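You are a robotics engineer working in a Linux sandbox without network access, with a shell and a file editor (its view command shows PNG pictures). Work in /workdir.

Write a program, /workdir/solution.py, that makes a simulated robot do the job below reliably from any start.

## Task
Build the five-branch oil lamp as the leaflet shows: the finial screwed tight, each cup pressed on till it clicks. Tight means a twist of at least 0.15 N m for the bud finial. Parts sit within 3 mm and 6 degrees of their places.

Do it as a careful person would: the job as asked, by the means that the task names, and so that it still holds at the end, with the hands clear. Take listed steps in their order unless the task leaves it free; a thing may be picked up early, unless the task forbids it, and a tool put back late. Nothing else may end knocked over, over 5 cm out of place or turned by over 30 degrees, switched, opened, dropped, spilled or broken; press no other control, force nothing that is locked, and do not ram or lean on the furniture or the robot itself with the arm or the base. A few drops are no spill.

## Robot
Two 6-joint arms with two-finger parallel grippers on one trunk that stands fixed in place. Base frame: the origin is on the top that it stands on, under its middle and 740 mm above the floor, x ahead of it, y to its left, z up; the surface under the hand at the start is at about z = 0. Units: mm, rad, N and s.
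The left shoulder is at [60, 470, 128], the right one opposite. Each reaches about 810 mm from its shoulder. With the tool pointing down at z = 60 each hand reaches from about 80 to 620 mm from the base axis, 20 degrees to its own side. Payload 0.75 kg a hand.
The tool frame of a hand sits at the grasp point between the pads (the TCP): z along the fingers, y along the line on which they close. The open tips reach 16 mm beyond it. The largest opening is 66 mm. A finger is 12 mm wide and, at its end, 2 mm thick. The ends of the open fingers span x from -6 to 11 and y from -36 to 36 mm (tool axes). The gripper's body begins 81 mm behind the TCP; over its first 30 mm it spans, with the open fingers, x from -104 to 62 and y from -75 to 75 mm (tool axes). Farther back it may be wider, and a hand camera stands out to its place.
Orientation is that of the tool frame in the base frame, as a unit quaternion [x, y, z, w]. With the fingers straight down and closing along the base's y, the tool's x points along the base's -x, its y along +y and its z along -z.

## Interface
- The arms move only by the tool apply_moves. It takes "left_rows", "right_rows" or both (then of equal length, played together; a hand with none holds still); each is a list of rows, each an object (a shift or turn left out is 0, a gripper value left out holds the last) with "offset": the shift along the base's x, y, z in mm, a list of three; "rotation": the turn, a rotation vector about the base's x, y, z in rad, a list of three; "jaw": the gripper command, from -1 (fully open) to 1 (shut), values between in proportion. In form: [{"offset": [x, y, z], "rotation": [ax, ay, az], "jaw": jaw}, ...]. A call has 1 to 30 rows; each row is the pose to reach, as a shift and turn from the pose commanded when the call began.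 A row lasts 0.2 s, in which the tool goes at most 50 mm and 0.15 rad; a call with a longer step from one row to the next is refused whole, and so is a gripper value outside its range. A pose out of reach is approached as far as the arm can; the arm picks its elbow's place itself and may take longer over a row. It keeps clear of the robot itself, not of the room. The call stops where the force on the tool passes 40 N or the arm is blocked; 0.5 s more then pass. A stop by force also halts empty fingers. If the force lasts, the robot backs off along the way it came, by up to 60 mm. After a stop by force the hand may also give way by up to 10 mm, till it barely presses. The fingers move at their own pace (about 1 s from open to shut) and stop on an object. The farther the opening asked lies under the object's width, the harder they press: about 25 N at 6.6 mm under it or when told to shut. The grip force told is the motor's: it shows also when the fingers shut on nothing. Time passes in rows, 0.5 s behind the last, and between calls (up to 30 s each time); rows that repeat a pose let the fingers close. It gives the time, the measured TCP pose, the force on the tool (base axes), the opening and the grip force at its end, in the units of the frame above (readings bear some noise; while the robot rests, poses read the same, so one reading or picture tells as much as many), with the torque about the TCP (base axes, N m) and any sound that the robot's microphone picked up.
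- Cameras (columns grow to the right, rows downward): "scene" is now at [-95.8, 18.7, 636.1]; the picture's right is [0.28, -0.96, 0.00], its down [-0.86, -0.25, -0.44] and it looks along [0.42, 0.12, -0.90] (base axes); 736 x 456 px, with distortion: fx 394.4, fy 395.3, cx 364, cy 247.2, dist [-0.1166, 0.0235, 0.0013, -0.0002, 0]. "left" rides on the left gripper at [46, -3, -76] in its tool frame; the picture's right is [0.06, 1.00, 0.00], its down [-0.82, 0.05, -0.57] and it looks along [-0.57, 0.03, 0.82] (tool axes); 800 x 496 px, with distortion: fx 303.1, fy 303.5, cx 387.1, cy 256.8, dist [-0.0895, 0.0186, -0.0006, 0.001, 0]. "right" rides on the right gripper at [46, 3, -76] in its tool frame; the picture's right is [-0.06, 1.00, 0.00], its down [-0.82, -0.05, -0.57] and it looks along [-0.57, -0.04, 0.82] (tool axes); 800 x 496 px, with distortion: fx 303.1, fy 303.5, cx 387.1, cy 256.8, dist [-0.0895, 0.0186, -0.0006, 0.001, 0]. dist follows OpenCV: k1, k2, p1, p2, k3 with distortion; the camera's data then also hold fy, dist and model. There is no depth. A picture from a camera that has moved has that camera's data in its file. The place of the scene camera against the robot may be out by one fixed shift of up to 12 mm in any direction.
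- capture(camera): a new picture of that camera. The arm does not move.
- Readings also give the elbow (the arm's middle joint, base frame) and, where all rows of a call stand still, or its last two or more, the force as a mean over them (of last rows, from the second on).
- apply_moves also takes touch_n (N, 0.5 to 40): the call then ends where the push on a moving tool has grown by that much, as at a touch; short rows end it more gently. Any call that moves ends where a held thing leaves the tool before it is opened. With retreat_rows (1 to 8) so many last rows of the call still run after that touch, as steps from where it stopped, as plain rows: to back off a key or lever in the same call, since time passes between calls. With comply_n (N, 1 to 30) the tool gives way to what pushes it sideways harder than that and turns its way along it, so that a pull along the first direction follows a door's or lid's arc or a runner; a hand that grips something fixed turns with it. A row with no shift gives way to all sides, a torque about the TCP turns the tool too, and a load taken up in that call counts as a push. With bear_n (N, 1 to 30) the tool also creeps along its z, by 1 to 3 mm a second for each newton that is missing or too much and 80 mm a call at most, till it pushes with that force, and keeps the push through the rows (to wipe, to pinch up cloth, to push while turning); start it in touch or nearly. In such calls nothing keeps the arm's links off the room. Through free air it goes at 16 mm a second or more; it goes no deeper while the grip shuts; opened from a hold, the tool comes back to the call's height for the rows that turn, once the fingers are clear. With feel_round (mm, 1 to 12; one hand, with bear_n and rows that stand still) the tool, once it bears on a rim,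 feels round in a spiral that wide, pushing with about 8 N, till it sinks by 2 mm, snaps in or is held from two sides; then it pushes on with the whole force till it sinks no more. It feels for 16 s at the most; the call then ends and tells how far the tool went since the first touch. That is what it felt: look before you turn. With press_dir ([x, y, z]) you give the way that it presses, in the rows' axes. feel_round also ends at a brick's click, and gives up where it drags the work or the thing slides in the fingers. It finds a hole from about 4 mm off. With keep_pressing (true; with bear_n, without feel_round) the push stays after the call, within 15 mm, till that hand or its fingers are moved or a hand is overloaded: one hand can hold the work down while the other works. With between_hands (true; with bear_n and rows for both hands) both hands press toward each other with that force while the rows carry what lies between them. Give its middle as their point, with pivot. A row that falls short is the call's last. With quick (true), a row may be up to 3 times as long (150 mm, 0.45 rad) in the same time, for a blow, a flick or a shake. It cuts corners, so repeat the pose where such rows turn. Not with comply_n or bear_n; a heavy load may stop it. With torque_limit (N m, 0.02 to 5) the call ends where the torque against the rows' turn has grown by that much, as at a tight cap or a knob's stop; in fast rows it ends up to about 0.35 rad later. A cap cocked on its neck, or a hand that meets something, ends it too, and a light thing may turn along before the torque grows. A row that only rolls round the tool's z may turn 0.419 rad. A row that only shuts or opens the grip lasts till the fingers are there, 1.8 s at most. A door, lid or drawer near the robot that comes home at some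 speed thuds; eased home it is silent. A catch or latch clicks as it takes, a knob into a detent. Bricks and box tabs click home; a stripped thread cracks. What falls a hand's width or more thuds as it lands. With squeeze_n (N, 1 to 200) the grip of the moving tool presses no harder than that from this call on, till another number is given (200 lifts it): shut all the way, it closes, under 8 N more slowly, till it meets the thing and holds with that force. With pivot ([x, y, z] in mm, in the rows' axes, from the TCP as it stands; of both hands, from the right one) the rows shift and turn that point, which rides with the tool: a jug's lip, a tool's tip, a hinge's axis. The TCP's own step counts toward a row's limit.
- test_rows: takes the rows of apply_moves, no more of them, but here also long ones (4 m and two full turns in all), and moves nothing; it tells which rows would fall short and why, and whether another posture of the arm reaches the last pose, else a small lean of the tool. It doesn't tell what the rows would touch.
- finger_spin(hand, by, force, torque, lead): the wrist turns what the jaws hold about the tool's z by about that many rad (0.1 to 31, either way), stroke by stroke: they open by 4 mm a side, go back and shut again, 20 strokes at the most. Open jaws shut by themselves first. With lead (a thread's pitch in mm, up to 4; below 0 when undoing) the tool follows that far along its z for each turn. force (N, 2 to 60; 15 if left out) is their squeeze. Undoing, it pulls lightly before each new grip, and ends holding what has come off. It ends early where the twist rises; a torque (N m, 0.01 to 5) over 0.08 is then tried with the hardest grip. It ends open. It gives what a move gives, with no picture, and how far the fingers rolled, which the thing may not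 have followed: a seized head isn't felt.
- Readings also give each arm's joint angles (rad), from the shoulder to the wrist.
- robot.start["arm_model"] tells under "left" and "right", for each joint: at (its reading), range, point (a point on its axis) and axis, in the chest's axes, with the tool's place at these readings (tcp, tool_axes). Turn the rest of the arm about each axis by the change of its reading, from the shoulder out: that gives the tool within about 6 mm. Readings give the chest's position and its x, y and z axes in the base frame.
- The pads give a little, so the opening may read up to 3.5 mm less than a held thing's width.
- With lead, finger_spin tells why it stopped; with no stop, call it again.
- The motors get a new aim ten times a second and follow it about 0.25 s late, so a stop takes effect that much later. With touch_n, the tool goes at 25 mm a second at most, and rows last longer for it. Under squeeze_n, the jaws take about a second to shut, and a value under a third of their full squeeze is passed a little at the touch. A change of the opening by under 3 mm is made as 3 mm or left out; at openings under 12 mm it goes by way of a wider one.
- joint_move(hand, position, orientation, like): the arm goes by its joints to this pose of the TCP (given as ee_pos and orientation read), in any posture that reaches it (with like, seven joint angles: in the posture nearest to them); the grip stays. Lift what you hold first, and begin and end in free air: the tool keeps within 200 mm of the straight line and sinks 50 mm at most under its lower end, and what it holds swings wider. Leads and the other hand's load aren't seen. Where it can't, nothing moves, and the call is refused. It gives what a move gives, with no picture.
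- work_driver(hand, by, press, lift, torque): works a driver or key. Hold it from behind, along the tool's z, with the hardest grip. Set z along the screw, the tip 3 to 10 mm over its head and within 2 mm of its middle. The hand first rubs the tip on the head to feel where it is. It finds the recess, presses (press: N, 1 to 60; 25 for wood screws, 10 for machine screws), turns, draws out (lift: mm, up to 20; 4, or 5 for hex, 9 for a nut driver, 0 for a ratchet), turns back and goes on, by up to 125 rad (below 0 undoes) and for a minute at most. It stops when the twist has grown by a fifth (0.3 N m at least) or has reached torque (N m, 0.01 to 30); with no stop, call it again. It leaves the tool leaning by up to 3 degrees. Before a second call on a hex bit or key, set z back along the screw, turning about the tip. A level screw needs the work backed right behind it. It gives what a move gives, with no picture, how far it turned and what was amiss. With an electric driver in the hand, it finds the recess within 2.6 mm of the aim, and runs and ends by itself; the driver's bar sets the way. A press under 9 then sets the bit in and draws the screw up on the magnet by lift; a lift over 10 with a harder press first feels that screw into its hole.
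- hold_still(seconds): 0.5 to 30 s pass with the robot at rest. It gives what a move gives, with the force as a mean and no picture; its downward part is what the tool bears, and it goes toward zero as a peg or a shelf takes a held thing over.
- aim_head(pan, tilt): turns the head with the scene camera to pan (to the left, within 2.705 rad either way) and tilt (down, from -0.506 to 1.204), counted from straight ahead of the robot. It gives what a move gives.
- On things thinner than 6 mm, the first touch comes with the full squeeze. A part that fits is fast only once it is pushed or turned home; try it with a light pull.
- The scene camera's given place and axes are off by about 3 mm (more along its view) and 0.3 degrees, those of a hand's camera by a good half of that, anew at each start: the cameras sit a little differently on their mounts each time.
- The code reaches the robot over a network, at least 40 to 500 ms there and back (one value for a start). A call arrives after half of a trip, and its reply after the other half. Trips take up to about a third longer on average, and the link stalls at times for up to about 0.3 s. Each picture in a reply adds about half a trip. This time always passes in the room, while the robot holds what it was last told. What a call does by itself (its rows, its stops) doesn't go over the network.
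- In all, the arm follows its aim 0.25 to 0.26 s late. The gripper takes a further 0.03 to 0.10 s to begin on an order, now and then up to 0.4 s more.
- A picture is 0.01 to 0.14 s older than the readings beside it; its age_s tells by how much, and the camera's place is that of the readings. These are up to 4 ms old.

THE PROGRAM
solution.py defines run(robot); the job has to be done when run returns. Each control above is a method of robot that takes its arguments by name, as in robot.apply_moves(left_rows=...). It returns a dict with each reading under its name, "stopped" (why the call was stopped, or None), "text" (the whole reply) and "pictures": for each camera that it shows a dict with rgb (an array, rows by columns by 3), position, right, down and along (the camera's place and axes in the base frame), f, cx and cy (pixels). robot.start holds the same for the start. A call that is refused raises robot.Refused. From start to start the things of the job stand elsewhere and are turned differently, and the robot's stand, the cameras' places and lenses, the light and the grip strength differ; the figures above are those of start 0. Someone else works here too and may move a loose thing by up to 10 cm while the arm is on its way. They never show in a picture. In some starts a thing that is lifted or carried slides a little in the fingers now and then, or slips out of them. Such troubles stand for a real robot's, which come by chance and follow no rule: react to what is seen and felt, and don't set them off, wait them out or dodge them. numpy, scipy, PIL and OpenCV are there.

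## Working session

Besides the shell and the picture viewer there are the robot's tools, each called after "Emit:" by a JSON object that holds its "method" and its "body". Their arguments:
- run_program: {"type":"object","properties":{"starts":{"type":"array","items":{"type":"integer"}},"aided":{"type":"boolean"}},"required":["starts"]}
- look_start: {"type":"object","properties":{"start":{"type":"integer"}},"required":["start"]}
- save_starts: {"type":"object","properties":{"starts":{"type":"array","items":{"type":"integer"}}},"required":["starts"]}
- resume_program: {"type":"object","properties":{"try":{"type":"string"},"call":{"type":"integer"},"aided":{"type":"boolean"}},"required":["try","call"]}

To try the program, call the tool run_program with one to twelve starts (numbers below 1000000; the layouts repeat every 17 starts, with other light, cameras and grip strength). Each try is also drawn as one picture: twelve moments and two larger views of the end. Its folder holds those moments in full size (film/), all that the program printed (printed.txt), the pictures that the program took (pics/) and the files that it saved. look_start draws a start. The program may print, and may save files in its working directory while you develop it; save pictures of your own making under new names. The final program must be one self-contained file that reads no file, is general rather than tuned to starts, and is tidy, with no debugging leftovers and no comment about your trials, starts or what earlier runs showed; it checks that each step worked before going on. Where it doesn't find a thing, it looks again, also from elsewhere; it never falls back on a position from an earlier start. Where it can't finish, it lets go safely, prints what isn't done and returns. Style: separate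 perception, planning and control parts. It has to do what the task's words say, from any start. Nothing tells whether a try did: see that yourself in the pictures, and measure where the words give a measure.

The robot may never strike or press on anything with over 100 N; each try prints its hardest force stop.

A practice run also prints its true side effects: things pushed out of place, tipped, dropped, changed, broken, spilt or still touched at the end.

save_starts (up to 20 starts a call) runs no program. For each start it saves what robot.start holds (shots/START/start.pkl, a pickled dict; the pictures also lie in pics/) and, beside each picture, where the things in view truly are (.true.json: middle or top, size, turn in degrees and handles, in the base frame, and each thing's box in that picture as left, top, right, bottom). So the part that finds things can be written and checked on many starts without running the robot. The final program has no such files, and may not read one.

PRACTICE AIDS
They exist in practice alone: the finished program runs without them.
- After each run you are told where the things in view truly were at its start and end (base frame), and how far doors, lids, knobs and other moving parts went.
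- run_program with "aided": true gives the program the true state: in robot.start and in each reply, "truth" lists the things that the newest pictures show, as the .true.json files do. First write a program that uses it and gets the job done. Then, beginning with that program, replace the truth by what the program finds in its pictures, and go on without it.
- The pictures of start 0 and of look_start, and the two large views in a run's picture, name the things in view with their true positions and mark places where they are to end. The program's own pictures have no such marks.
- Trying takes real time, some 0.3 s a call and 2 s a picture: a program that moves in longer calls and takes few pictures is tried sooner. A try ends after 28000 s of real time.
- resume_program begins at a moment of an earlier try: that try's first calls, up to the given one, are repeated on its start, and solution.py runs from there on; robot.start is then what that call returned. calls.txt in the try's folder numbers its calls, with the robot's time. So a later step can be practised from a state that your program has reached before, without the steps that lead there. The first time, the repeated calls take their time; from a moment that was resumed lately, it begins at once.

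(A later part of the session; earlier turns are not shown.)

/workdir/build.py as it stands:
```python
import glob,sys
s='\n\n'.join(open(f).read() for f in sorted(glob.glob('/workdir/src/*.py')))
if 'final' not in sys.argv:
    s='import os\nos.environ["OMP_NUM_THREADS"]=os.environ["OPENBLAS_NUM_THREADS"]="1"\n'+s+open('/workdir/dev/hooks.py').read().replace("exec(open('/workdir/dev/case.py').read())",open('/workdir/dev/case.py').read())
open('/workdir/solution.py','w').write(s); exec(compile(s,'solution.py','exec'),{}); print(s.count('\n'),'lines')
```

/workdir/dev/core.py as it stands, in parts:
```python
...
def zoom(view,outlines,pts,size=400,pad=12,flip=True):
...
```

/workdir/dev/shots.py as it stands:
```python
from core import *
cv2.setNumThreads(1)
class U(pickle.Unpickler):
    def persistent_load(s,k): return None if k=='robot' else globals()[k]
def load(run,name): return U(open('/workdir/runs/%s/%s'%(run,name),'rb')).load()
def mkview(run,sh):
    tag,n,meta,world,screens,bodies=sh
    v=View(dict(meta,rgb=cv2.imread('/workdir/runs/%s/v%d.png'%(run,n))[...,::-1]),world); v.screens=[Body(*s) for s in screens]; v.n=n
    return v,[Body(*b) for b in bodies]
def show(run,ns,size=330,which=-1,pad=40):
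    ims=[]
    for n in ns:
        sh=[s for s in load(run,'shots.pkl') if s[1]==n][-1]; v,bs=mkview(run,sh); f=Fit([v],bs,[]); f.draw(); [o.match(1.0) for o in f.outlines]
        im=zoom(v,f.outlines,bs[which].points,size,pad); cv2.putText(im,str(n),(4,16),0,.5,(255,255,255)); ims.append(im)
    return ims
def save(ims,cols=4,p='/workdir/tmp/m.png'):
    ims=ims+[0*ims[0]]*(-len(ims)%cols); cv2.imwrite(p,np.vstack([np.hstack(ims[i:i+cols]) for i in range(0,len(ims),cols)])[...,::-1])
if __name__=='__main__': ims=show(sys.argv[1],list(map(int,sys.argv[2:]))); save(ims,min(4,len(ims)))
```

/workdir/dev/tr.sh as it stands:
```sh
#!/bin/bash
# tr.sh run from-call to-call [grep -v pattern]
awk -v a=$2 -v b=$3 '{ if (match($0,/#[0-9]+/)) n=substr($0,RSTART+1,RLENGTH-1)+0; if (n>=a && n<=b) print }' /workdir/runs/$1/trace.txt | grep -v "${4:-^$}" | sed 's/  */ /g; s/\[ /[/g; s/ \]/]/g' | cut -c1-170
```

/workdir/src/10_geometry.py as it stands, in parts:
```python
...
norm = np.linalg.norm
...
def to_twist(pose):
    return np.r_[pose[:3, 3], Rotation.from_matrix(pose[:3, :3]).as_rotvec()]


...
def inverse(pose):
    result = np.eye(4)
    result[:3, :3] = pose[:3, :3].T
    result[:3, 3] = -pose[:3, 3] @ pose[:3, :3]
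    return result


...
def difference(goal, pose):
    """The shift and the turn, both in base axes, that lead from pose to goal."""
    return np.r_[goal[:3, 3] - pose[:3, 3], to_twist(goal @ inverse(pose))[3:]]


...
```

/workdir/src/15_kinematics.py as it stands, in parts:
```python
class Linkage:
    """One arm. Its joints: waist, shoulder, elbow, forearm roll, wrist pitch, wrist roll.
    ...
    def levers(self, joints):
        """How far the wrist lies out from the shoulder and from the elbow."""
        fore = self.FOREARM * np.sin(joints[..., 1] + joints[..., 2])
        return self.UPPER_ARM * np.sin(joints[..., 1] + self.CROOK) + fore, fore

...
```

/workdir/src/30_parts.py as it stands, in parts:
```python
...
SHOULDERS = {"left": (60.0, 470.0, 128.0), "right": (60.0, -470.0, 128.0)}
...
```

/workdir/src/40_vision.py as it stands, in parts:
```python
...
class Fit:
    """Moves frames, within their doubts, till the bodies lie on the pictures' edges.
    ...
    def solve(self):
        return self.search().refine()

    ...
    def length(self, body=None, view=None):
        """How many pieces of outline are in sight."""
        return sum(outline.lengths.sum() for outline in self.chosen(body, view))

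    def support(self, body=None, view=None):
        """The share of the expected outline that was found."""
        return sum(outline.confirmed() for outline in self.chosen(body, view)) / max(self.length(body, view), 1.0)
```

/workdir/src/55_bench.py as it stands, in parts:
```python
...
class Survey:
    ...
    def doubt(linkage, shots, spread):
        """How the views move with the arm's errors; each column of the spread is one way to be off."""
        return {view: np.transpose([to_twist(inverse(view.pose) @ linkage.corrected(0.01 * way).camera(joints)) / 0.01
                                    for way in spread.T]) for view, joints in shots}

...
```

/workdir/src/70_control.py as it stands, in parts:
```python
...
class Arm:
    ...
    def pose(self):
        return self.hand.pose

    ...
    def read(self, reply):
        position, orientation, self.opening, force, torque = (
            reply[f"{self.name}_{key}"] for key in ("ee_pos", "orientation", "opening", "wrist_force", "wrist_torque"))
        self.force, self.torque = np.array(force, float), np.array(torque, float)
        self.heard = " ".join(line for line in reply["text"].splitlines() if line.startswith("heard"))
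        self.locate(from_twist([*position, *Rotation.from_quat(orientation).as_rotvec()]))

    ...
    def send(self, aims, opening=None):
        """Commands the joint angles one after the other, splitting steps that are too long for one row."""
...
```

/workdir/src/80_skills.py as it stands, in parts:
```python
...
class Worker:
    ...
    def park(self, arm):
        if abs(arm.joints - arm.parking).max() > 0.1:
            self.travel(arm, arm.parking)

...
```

```bash
cd /workdir/dev && python shots.py 031_start10 403 630 695 748; cd ..; dev/tr.sh 031_start10 586 631 nudge;  dev/tr.sh 031_start10 690 696 nudge
```

```text
 .swing #587 miss [-2.14 1.31 -3.43] F [-14. 10.8 -5.4] p-10.5 ex [0. 0. 0.]
 gauge #587 t1534
 .glide #588 miss [-1.35 -0.56 10.11 -0.32 -0.63 0.33] F [-17.1 15.2 -6.7] p-11.8 ex [-1.1 -0.8 4.9]
 .glide #590 miss [-0.96 0.54 8.48 -0.42 -0.94 0.53] F [15.9 -10.8 1.2] p-3.9 ex [-0.8 0.7 8.3]
 .glide #592 miss [-1.43 0.19 8.95 -0.53 -0.77 0.54] F [-15.3 13.1 -6.6] p-11.7 ex [-0.1 -0.9 -0.1]
 locate_held v593 True [0.87] 0.87 [0.2 0.12 -0.04 0.1 0.22 -0.2]
 locate_lamp v593 True [0.81 0.85 0.84] 0.93 [-0.25 -0.32 0.06 0. 0. 0.] [-0.58 -0.33 -0.08 0. 0. 0.63]
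 plug #593 t1544
 .glide #594 miss [-2.09 0.15 9.41 -0.46 -0.54 0.55] F [16.6 -12.6 1.2] p-3.9 ex [-1.7 0.5 9.2]
 locate_held v595 True [0.89] 0.89 [-0.07 0.02 -0.05 -0.14 -0.12 0.11]
 sink #595 t1549
 -> False
 rub #617 t1586
 -> True
 .glide #621 miss [-1.35 1.13 -0.58 0.48 -0.01 0.51] F [-3.4 2.8 -3.5] p-8.6 ex [-0. -0. 1.9]
 sink #621 t1594
 -> True
 .grip #628 27.90 F [1.5 -1.1 -0.3] p-6.3 ex [-2. 1.7 -1.1]
 inspect #628 t1607
 .glide #629 miss [-1.37 1.42 9.81 -0.44 -0.56 0.56] F [-17.3 13.1 -6.9] p-12.9 ex [-0.3 0.5 0.3]
 locate_lamp v630 True [0.75] 0.12 [-0.27 0.16 -0.02 0. 0. 0.] [-0.13 0.12 -0.14 -0.1 0.28 0.11]
step #630 t1610
 take_stock #630 t1610
 .swing #631 miss [-1.48 1.44 8.25] F [7.6 -0.7 6.7] p0.7 ex [0. 0. 0.]
 -> False
 .grip #693 27.50 F [0.3 -1.2 1.4] p-4.6 ex [-1.5 -1.3 -4.2]
 inspect #693 t1751
 .glide #694 miss [0.73 -3.69 9.18 0.22 0.15 -0.21] F [7.3 10.8 -0.9] p-6.9 ex [0.4 -4.2 7.7]
 locate_lamp v695 True [0.7] 0.40 [0.07 0.43 0.01 0. 0. 0.] [0.11 0.35 -0.19 0.11 0.31 0.94]
step #695 t1755
 take_stock #695 t1755
 .swing #696 miss [-0.97 -5.17 2.6] F [9.5 1. 3.6] p-2.4 ex [0. 0. 0.]
```

View /workdir/tmp/m.png

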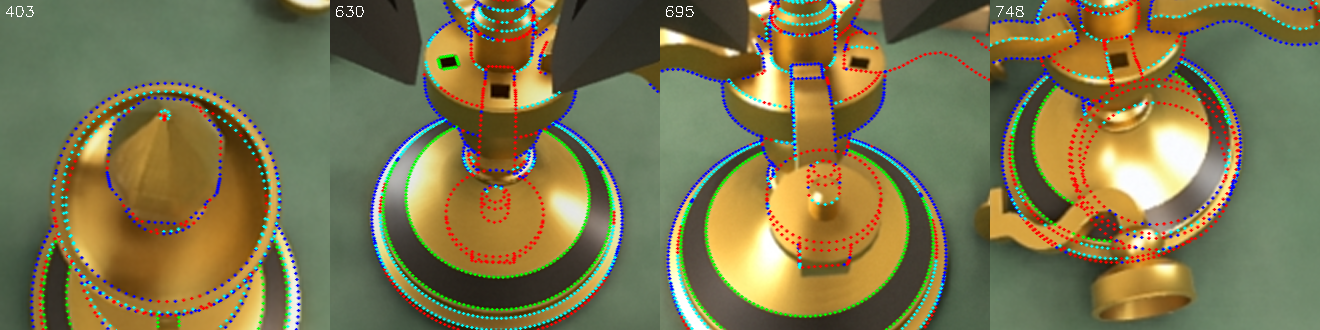

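```bash
cd /workdir/dev && cat > t6.py <<'E'
from shots import *
K=np.array([1,1,1,57.3,57.3,57.3]); run='031_start10'; S=load(run,'shots.pkl'); ims=[]
for sh in S:
    if sh[0]=='locate_lamp' and sh[1]>=695:
        v,bs=mkview(run,sh); p=bs[10]; w=p.world
        f=Fit([v],[p],[p.doubt([2,1,4],[0.04,0.12,0.04])],bs).solve()
        if f.support()>.6: print(sh[1],'len %.0f sup %.2f'%(f.length(),f.support()),(to_twist(inverse(w)@p.world)*K).round(1)); ims.append(zoom(v,f.outlines,p.points,330,20))
save(ims[::max(len(ims)//4,1)][:4])
E
python t6.py; cd ..; dev/tr.sh 031_start10 669 693
```

```text
714 len 48 sup 0.71 [-0.2  0.5  0.5  0.5  3.   0.5]
716 len 128 sup 0.90 [-0.2  0.3  0.   1.1  2.6  1. ]
718 len 121 sup 0.85 [ 0.   0.2 -0.2  0.8  2.7  1.2]
748 len 104 sup 0.79 [-0.4  0.3 -0.5  1.3  2.4  0.9]
804 len 281 sup 0.90 [-0.7  1.1  0.   1.3  2.6  1.8]
806 len 289 sup 0.84 [-0.8  0.5  0.3  0.9  2.6  1.6]
808 len 298 sup 0.88 [-0.8  0.8  0.   1.2  2.6  1.7]
839 len 228 sup 0.84 [-0.7  0.6  0.2  1.3  2.5  1.6]
853 len 213 sup 0.87 [-0.   0.1 -0.2  0.3 -0.   0.2]
855 len 225 sup 0.81 [-0.1 -0.1  0.3 -0.4  0.3 -0. ]
857 len 248 sup 0.83 [-0.  -0.1  0.2 -0.1  0.1 -0. ]
 .glide #669 miss [-2.91 -1.3 7.45 0.55 0.08 0.26] F [13.9 17. 1.5] p-3.6 ex [-2.7 -1.1 7.4]
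 locate_held v670 True [0.75] 0.75 [0.82 -0.03 0.44 -0.14 0.87 -0.02]
 locate_lamp v670 True [0.82 0.78 0.82] 0.96 [0.22 -0.1 -0.29 0. 0. 0.] [0.45 0.54 -0.11 0. 0. 0.84]
 plug #670 t1704
 .glide #671 miss [-2.2 -0.38 3.66 0.36 0.56 0.14] F [-10.2 -16.1 -3.] p-8.1 ex [-2.1 0.6 1.1]
 locate_held v672 True [0.84] 0.84 [-0.38 0. -0.24 -0.04 -0.48 0.02]
 sink #672 t1709
 .nudge #673 [-2.26 -0.55 -0.3] at [1.05 2.25 5.55] F [-8.6 -11.8 -2.1] p-7.2 ex [-2. -0.9 -0.7]
 .nudge #674 [-0.73 -1.58 -2.78] at [-0.61 2.14 4.42] F [-1. -2.7 0.2] p-4.9 ex [-2.1 -1.8 -4.1]
 .nudge #675 [0.42 -1.5 -2.21] at [-1.35 0.63 0.69] F [-8.5 -11.4 -2.8] p-7.9 ex [-1.1 -1.9 -2.7]
 .nudge #676 [0.94 -0.44 -0.3] at [-1.36 0.15 0.7] F [-7.1 -10.5 -1.2] p-6.3 ex [-0.1 -2. -2.9]
 .nudge #677 [0.95 -0.1 -0.3] at [-1.36 0.15 0.7] F [-7.2 -8.6 -0.3] p-5.4 ex [0.7 -2.1 -3.3]
 .nudge #678 [0.95 -0.1 -0.3] at [-1.37 0.15 0.8] F [-11.5 -15.7 -3.4] p-8.5 ex [1.4 -2.5 -3.7]
 .nudge #679 [0.96 -0.1 -0.3] at [-0.87 0.4 0.73] F [-3.9 -4.9 1.4] p-3.7 ex [1.8 -2.8 -3.5]
 .nudge #680 [0.61 -0.28 -1.2] at [0.01 0.39 0.93] F [-2.4 -3. 1.1] p-4.0 ex [1.5 -3.1 -6.7]
 .nudge #681 [-0.01 -0.27 -1.2] at [0.55 0.22 -0.31] F [2.4 2.3 3.4] p-1.7 ex [1.1 -3.2 -5.8]
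 .nudge #682 [-0.39 -0.15 -1.2] at [1.52 0.26 -0.39] F [1.9 2.6 3.7] p-1.4 ex [-0.2 -3.3 -7.4]
 .nudge #683 [-1.06 -0.18 -0.3] at [1.5 -0.67 -2.4] F [5.4 8.7 4.1] p-1.0 ex [-1.3 -2. -4.8]
 .nudge #684 [-0. 0. -1.2] at [1.19 -0.67 -4.47] F [-1. -1.8 1.3] p-3.8 ex [-0.9 -2.1 -3.6]
 -> True
 rub #684 t1731
 -> True
 .glide #685 miss [0.43 -1.1 6.17 0.61 -0.09 -0.35] F [12. 15. 2.] p-3.1 ex [-0.3 -0.8 5.9]
 sink #685 t1733
 .nudge #686 [0. -0. -3.] at [-0.51 0.68 -12.98] F [10.3 13.9 2.8] p-2.3 ex [-0.2 -0.8 3.]
 .nudge #687 [0. -0. -3.] at [-0.4 0.78 -13.09] F [6.9 7.4 2.8] p-2.3 ex [-0.4 -0.9 0.1]
 .nudge #688 [0. -0. -3.] at [-0.38 0.78 -13.18] F [9.2 9.7 5.] p-0.1 ex [-0.3 -0.7 -2.6]
 .nudge #689 [0. -0. -3.] at [-0.13 0.99 -13.12] F [6.6 6.5 7.1] p2.0 ex [-0.5 -0.9 -5.6]
 .nudge #690 [0. -0. -3.] at [-0.06 1.04 -13.16] F [7.6 6.7 7.5] p2.4 ex [-0.4 -0.7 -4.9]
 .nudge #691 [0. -0. -3.] at [0.03 1.17 -13.16] F [6.4 5.8 9.1] p4.0 ex [-0. -1. -5.7]
 .nudge #692 [-0. -0. -3.] at [0.44 1.09 -13.24] F [5.5 3.4 9.3] p4.2 ex [-0.2 -0.7 -4.3]
 -> False
 .grip #693 27.50 F [0.3 -1.2 1.4] p-4.6 ex [-1.5 -1.3 -4.2]
 inspect #693 t1751
```

View /workdir/tmp/m.png

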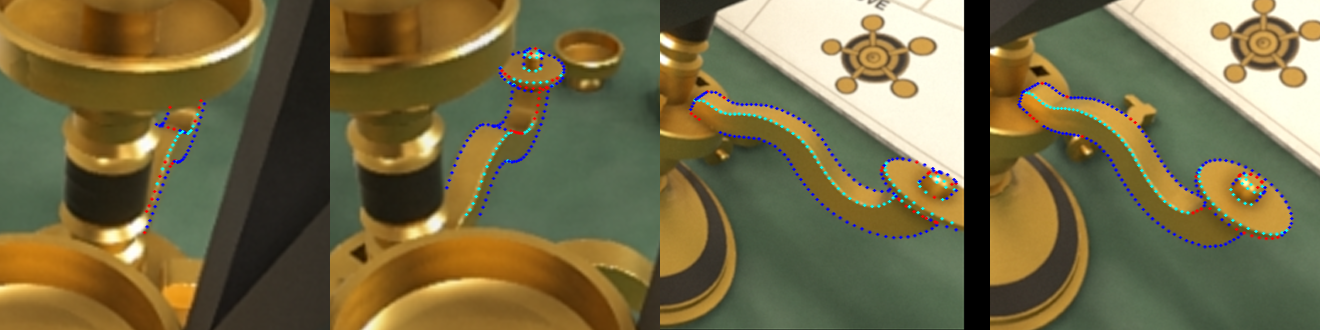

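```bash
cd /workdir/dev && cat > t7.py <<'E'
from shots import *
for run in sys.argv[1:]:
    R=load(run,'rec.pkl')
    for a in SHOULDERS:
        L=Linkage(SHOULDERS[a]); r=[x for x in R if x['arm']==a]; print(run,a)
        for c in np.array_split(np.arange(len(r)),max(len(r)//70,1)):
            lag=np.array([r[i]['aim']-r[i]['q'] for i in c]); lev=np.array([L.levers(r[i]['q']) for i in c]); tau=np.array([r[i]['tau'] for i in c])
            lag[:,1]+=4.5e-5*lev[:,0]; lag[:,2]+=1.9e-5*lev[:,1]
            print(' ',r[c[0]]['n'],(1000*lag.mean(0)).round(),(1000*np.percentile(lag[:,1],[3,97])).round(),(1000*np.percentile(lag[:,2],[3,97])).round(),lev.mean(0).round())
E
python t7.py 031_start10; cd ..; grep -A1 take_stock runs/031_start10/trace.txt | grep -c swing; grep "glide" runs/031_start10/trace.txt | sed 's/\[/[ /' | awk '{printf "%s:%.0f ",$2,$7}'
```

```text
031_start10 left
  1 [ 0.  0. -2. -0.  2.  1.] [-27.  20.] [-17.   6.] [350. 281.]
  120 [ 0. -1.  1.  1. -0.  1.] [-23.  21.] [-18.  15.] [368. 289.]
  237 [  0. -10.   8.   3.  -3.   2.] [-16.  -4.] [ 2. 16.] [432. 299.]
  310 [ -0. -16.   7.   2.  -4.   3.] [-21. -11.] [-1. 14.] [433. 299.]
  383 [ 1. -2.  8.  2. -8.  5.] [-22.  17.] [-14.  25.] [403. 275.]
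  472 [ 2.  4.  3. -4. -1.  2.] [-19.  18.] [-14.  16.] [315. 257.]
  568 [ -1. -12.   7.  -1.  -1.  -5.] [-42.  20.] [-22.  23.] [464. 284.]
  703 [ 1.  6.  2. -2.  1.  2.] [-20.  28.] [-18.  13.] [344. 287.]
031_start10 right
  3 [-2. -4.  6.  2. -1. -2.] [-37.  24.] [-21.  26.] [471. 284.]
  818 [-2.  5. 15.  3. -3. -8.] [-29.  46.] [-9. 25.] [475. 293.]
18
#38:1 #40:2 #46:3 #50:2 #52:2 #54:2 #56:-0 #67:1 #68:0 #69:-0 #70:0 #71:1 #73:4 #79:0 #81:2 #84:5 #88:1 #90:4 #92:3 #94:-1 #104:3 #105:0 #106:0 #107:-1 #108:-1 #110:3 #116:2 #118:1 #124:3 #128:2 #130:2 #132:1 #134:1 #145:1 #146:1 #147:2 #148:1 #149:2 #151:3 #157:1 #159:0 #161:2 #164:-1 #166:-1 #168:-1 #170:-2 #180:-3 #181:-1 #182:-2 #184:1 #190:1 #192:1 #194:6 #199:1 #205:5 #212:-1 #214:-0 #217:2 #221:-0 #223:1 #225:0 #227:1 #402:1 #408:1 #410:2 #416:5 #421:1 #425:2 #432:-1 #434:-2 #437:-1 #442:-0 #444:-2 #446:-1 #448:-2 #460:-1 #470:-2 #477:-2 #479:-1 #482:1 #486:2 #488:2 #490:2 #492:2 #506:1 #512:4 #518:1 #520:0 #522:2 #528:1 #533:3 #539:1 #541:0 #543:2 #546:0 #548:-0 #550:1 #552:-2 #564:-1 #571:1 #577:-0 #579:-1 #583:0 #588:10 #590:8 #592:9 #594:9 #621:-1 #629:10 #635:2 #637:3 #642:3 #647:4 #650:4 #657:-2 #659:-1 #662:3 #665:6 #667:2 #669:7 #671:4 #685:6 #694:9 #701:1 #703:0 #709:2 #713:1 #715:2 #717:-1 #719:0 #745:3 #747:0 #754:1 #756:1 #758:3 #762:3 #764:3 #766:2 #768:1 #784:2 #786:5 #792:3 #794:2 #799:6 #803:2 #805:-2 #807:2 #809:1 #836:-1 #838:4 #844:1 #846:0 #848:4 #852:-2 #854:-4 #856:-1 #858:0 #902:-2 #904:2 
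```

```bash
cd /workdir/dev && cat > t8.py <<'E'
from shots import *
import re
ALL=[]
for run in sorted(os.listdir('/workdir/runs')):
    if not run.startswith('031'): continue
    R=load(run,'rec.pkl'); T=open('/workdir/runs/%s/trace.txt'%run).read(); ok={int(x) for x in re.findall(r'\.(?:glide|swing) #(\d+)',T)}
    for a in SHOULDERS:
        L=Linkage(SHOULDERS[a]); r=[x for x in R if x['arm']==a]; out=[]
        for j in (1,2):
            for sg in (-1,1):
                D=np.array([[L.levers(y['q'])[j-1],norm(L.pose(y['q'])[:2,3]-L.shoulder[:2])-L.levers(y['q'])[0],1000*(y['aim'][j]-y['q'][j]),y['held'],y['n']] for x,y in zip(r,r[1:]) if y['n'] in ok and sg*(y['q'][j]-x['q'][j])>0.03])
                k=np.median(D[:,2]/D[:,0])*400; out.append('%d%+d n%d %.0f±%.0f'%(j,sg,len(D),k,np.std(D[:,2]-k*D[:,0]/400))); ALL+=[(j,sg,*d) for d in D]
        print(run,a,' | '.join(out))
A=np.array(ALL)
for j in (1,2):
    for sg in (-1,1):
        D=A[(A[:,0]==j)&(A[:,1]==sg)][:,2:]; X=np.c_[np.ones(len(D)),D[:,0]/100,D[:,1]/100,D[:,3],D[:,4]/500]; c=np.linalg.lstsq(X,D[:,2],rcond=None)[0]; print(j,sg,c,np.std(D[:,2]-X@c).round(1),[round(np.median(D[abs(D[:,0]-l)<30,2])) for l in (250,310,370,430,490,540) if (abs(D[:,0]-l)<30).any()])
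E
python t8.py
```

```text
031_start0 left 1-1 n15 -42±7 | 1+1 n17 -2±5 | 2-1 n15 -20±5 | 2+1 n28 -2±8
031_start0 right 1-1 n11 -38±4 | 1+1 n15 -2±3 | 2-1 n14 -17±6 | 2+1 n21 -1±3
031_start10 left 1-1 n69 -38±6 | 1+1 n77 -4±8 | 2-1 n81 -22±11 | 2+1 n85 -1±7
031_start10 right 1-1 n21 -43±5 | 1+1 n23 -2±7 | 2-1 n22 -14±10 | 2+1 n18 5±8
031_start15 left 1-1 n5 -37±5 | 1+1 n7 -2±5 | 2-1 n8 -14±8 | 2+1 n7 6±4
031_start15 right 1-1 n7 -33±3 | 1+1 n8 -4±4 | 2-1 n7 -15±6 | 2+1 n14 -1±3
031_start5 left 1-1 n16 -38±9 | 1+1 n17 -1±6 | 2-1 n17 -18±9 | 2+1 n19 -3±10
031_start5 right 1-1 n27 -36±5 | 1+1 n24 -3±7 | 2-1 n26 -22±10 | 2+1 n37 -4±5
031_start6 left 1-1 n25 -38±8 | 1+1 n26 -5±7 | 2-1 n27 -19±10 | 2+1 n29 -2±6
031_start6 right 1-1 n28 -36±5 | 1+1 n26 -1±7 | 2-1 n28 -18±10 | 2+1 n25 2±6
031_start8 left 1-1 n4 -37±3 | 1+1 n5 2±4 | 2-1 n4 -18±3 | 2+1 n5 1±2
031_start8 right 1-1 n4 -26±4 | 1+1 n4 -0±3 | 2-1 n4 -19±6 | 2+1 n4 -6±5
1 -1 [  8.71 -11.6   -3.21  -3.67   0.44] 5.6 [-20, -30, -37, -45, -49, -55]
1 1 [13.25 -3.72  1.21 -2.73 -1.33] 6.3 [0, 1, -1, -3, -5, -10]
2 -1 [-39.51   8.88  -2.31   1.09   1.07] 9.6 [-17, -13]
2 1 [-17.97   5.94  -4.79   0.59   2.54] 6.4 [-1, -1]
```

```bash
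cd /workdir && ls runs/031_start10 | grep state | tr '\n' ' ' && cat > dev/case.py <<'E'
RESUME=('031_start10',695,'step')
def resumed(job,obj,name,a):
    w=job.worker
    for arm in w.arms: w.park(arm)
    for arm in w.arms:
        base=arm.aim.copy()
        def centre():
            Q=[]
            for sg in (1,-1,1,-1):
                arm.send([base+sg*np.array([.1,-.08,.08,.15,.1,.15])]*2+[base+sg*np.array([.1,-.08,.08,.15,.1,.15])*k for k in (.6,.3,.1,0,0)]); Q.append(arm.joints)
            q=np.mean(Q,0); print(arm.name,(1000*(base-q)).round(),difference(arm.nominal.pose(base),arm.nominal.pose(q))[:3])
        centre()
        P=arm.nominal.pose(base)
        r=w.robot.joint_move(hand=arm.name,position=P[:3,3].tolist(),orientation=Rotation.from_matrix(P[:3,:3]).as_quat().tolist()); arm.read(r)
        if arm.name=='left': print(r['text'][:150])
        centre()
E
python build.py
```

```text
state_111_step.pkl state_133_stack.pkl state_152_step.pkl state_169_stack.pkl state_185_step.pkl state_206_step.pkl state_226_screw.pkl state_34_step.pkl state_403_step.pkl state_426_step.pkl state_447_plug.pkl state_471_step.pkl state_491_plug.pkl state_513_step.pkl state_534_step.pkl state_551_plug.pkl state_55_stack.pkl state_572_step.pkl state_593_plug.pkl state_630_step.pkl state_651_step.pkl state_670_plug.pkl state_695_step.pkl state_718_press.pkl state_748_step.pkl state_74_step.pkl state_767_press.pkl state_787_step.pkl state_808_press.pkl state_839_step.pkl state_857_press.pkl state_905_step.pkl state_93_stack.pkl 2196 lines
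```

Emit:
{"method": "resume_program", "body": {"try": "031_start10", "call": 695, "aided": true}}

```text
start 10: the program ran to its end; ended at 1052 s after 19 calls; force stops 0; side effects: none; picture: runs/033_start10/film.png
truly, at the start (base frame, mm): lamp foot middle [325.0, 122.0, 100.0], turned 118.0 degrees; bulb stem middle [130.0, 236.0, 22.0], turned -41.0 degrees; five-hole hub middle [486.0, 223.0, 16.0], turned -87.0 degrees; banded stem middle [187.0, 245.0, 26.0], turned -98.0 degrees; top bowl middle [487.0, -32.0, 11.0], turned -141.0 degrees; scroll branch middle [162.0, 585.0, 14.0], turned 176.0 degrees; scroll branch middle [346.0, 279.0, 14.0], turned 157.0 degrees; scroll branch middle [505.0, 561.0, 14.0], turned -67.0 degrees; scroll branch middle [180.0, 378.0, 14.0], turned -132.0 degrees; scroll branch middle [484.0, 327.0, 14.0], turned -90.0 degrees; bud finial middle [333.0, -48.0, 26.0], turned -109.0 degrees; wick cup middle [193.0, -1.0, 13.0], turned -121.0 degrees; wick cup middle [370.0, -139.0, 13.0], turned 14.0 degrees; wick cup middle [143.0, -97.0, 13.0], turned 156.0 degrees; wick cup middle [487.0, 85.0, 13.0], turned 116.0 degrees; wick cup middle [443.0, -131.0, 13.0], turned 25.0 degrees
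truly, at the end (base frame, mm): lamp foot middle [322.0, 123.0, 100.0], turned 115.0 degrees; bulb stem middle [322.0, 123.0, 62.0], turned -151.0 degrees; five-hole hub middle [321.0, 123.0, 99.0], turned -144.0 degrees; banded stem middle [322.0, 123.0, 141.0], turned 140.0 degrees; top bowl middle [322.0, 123.0, 178.0], turned -114.0 degrees; scroll branch middle [340.0, 68.0, 107.0], turned -72.0 degrees; scroll branch middle [274.0, 88.0, 107.0], turned -144.0 degrees; scroll branch middle [437.0, 155.0, 8.0], turned 177.0 degrees; scroll branch middle [339.0, 178.0, 107.0], turned 72.0 degrees; scroll branch middle [274.0, 157.0, 107.0], turned 144.0 degrees; bud finial middle [322.0, 123.0, 215.0], turned -8.0 degrees; wick cup middle [193.0, -1.0, 13.0], turned -121.0 degrees; wick cup middle [370.0, -139.0, 13.0], turned 14.0 degrees; wick cup middle [143.0, -97.0, 13.0], turned 156.0 degrees; wick cup middle [487.0, 85.0, 13.0], turned 116.0 degrees; wick cup middle [443.0, -131.0, 13.0], turned 25.0 degrees
left [  0.  -7. -10.  -0.   3.   9.] [-0.33  0.03  4.55]
clock: 1024.5
left_ee_pos: [308.8, 470.9, 291.2]
left_orientation: [0.003, 1.0, -0.002, 0.004]
left_wrist_force: [1.7, -1.4, -1.1]
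left_wrist_torque: 
left [ -1. -10.  -6.   0.  -0.   1.] [-0.75 -0.11  4.36]
right [  9.  -6. -13.   0.  -4.   2.] [1.62 2.24 5.42]
right [  4. -10.  -8.  -2.   0.   4.] [-0.7   0.7   4.79]
calls 714 real 52 cpu 2 lamp 11
```

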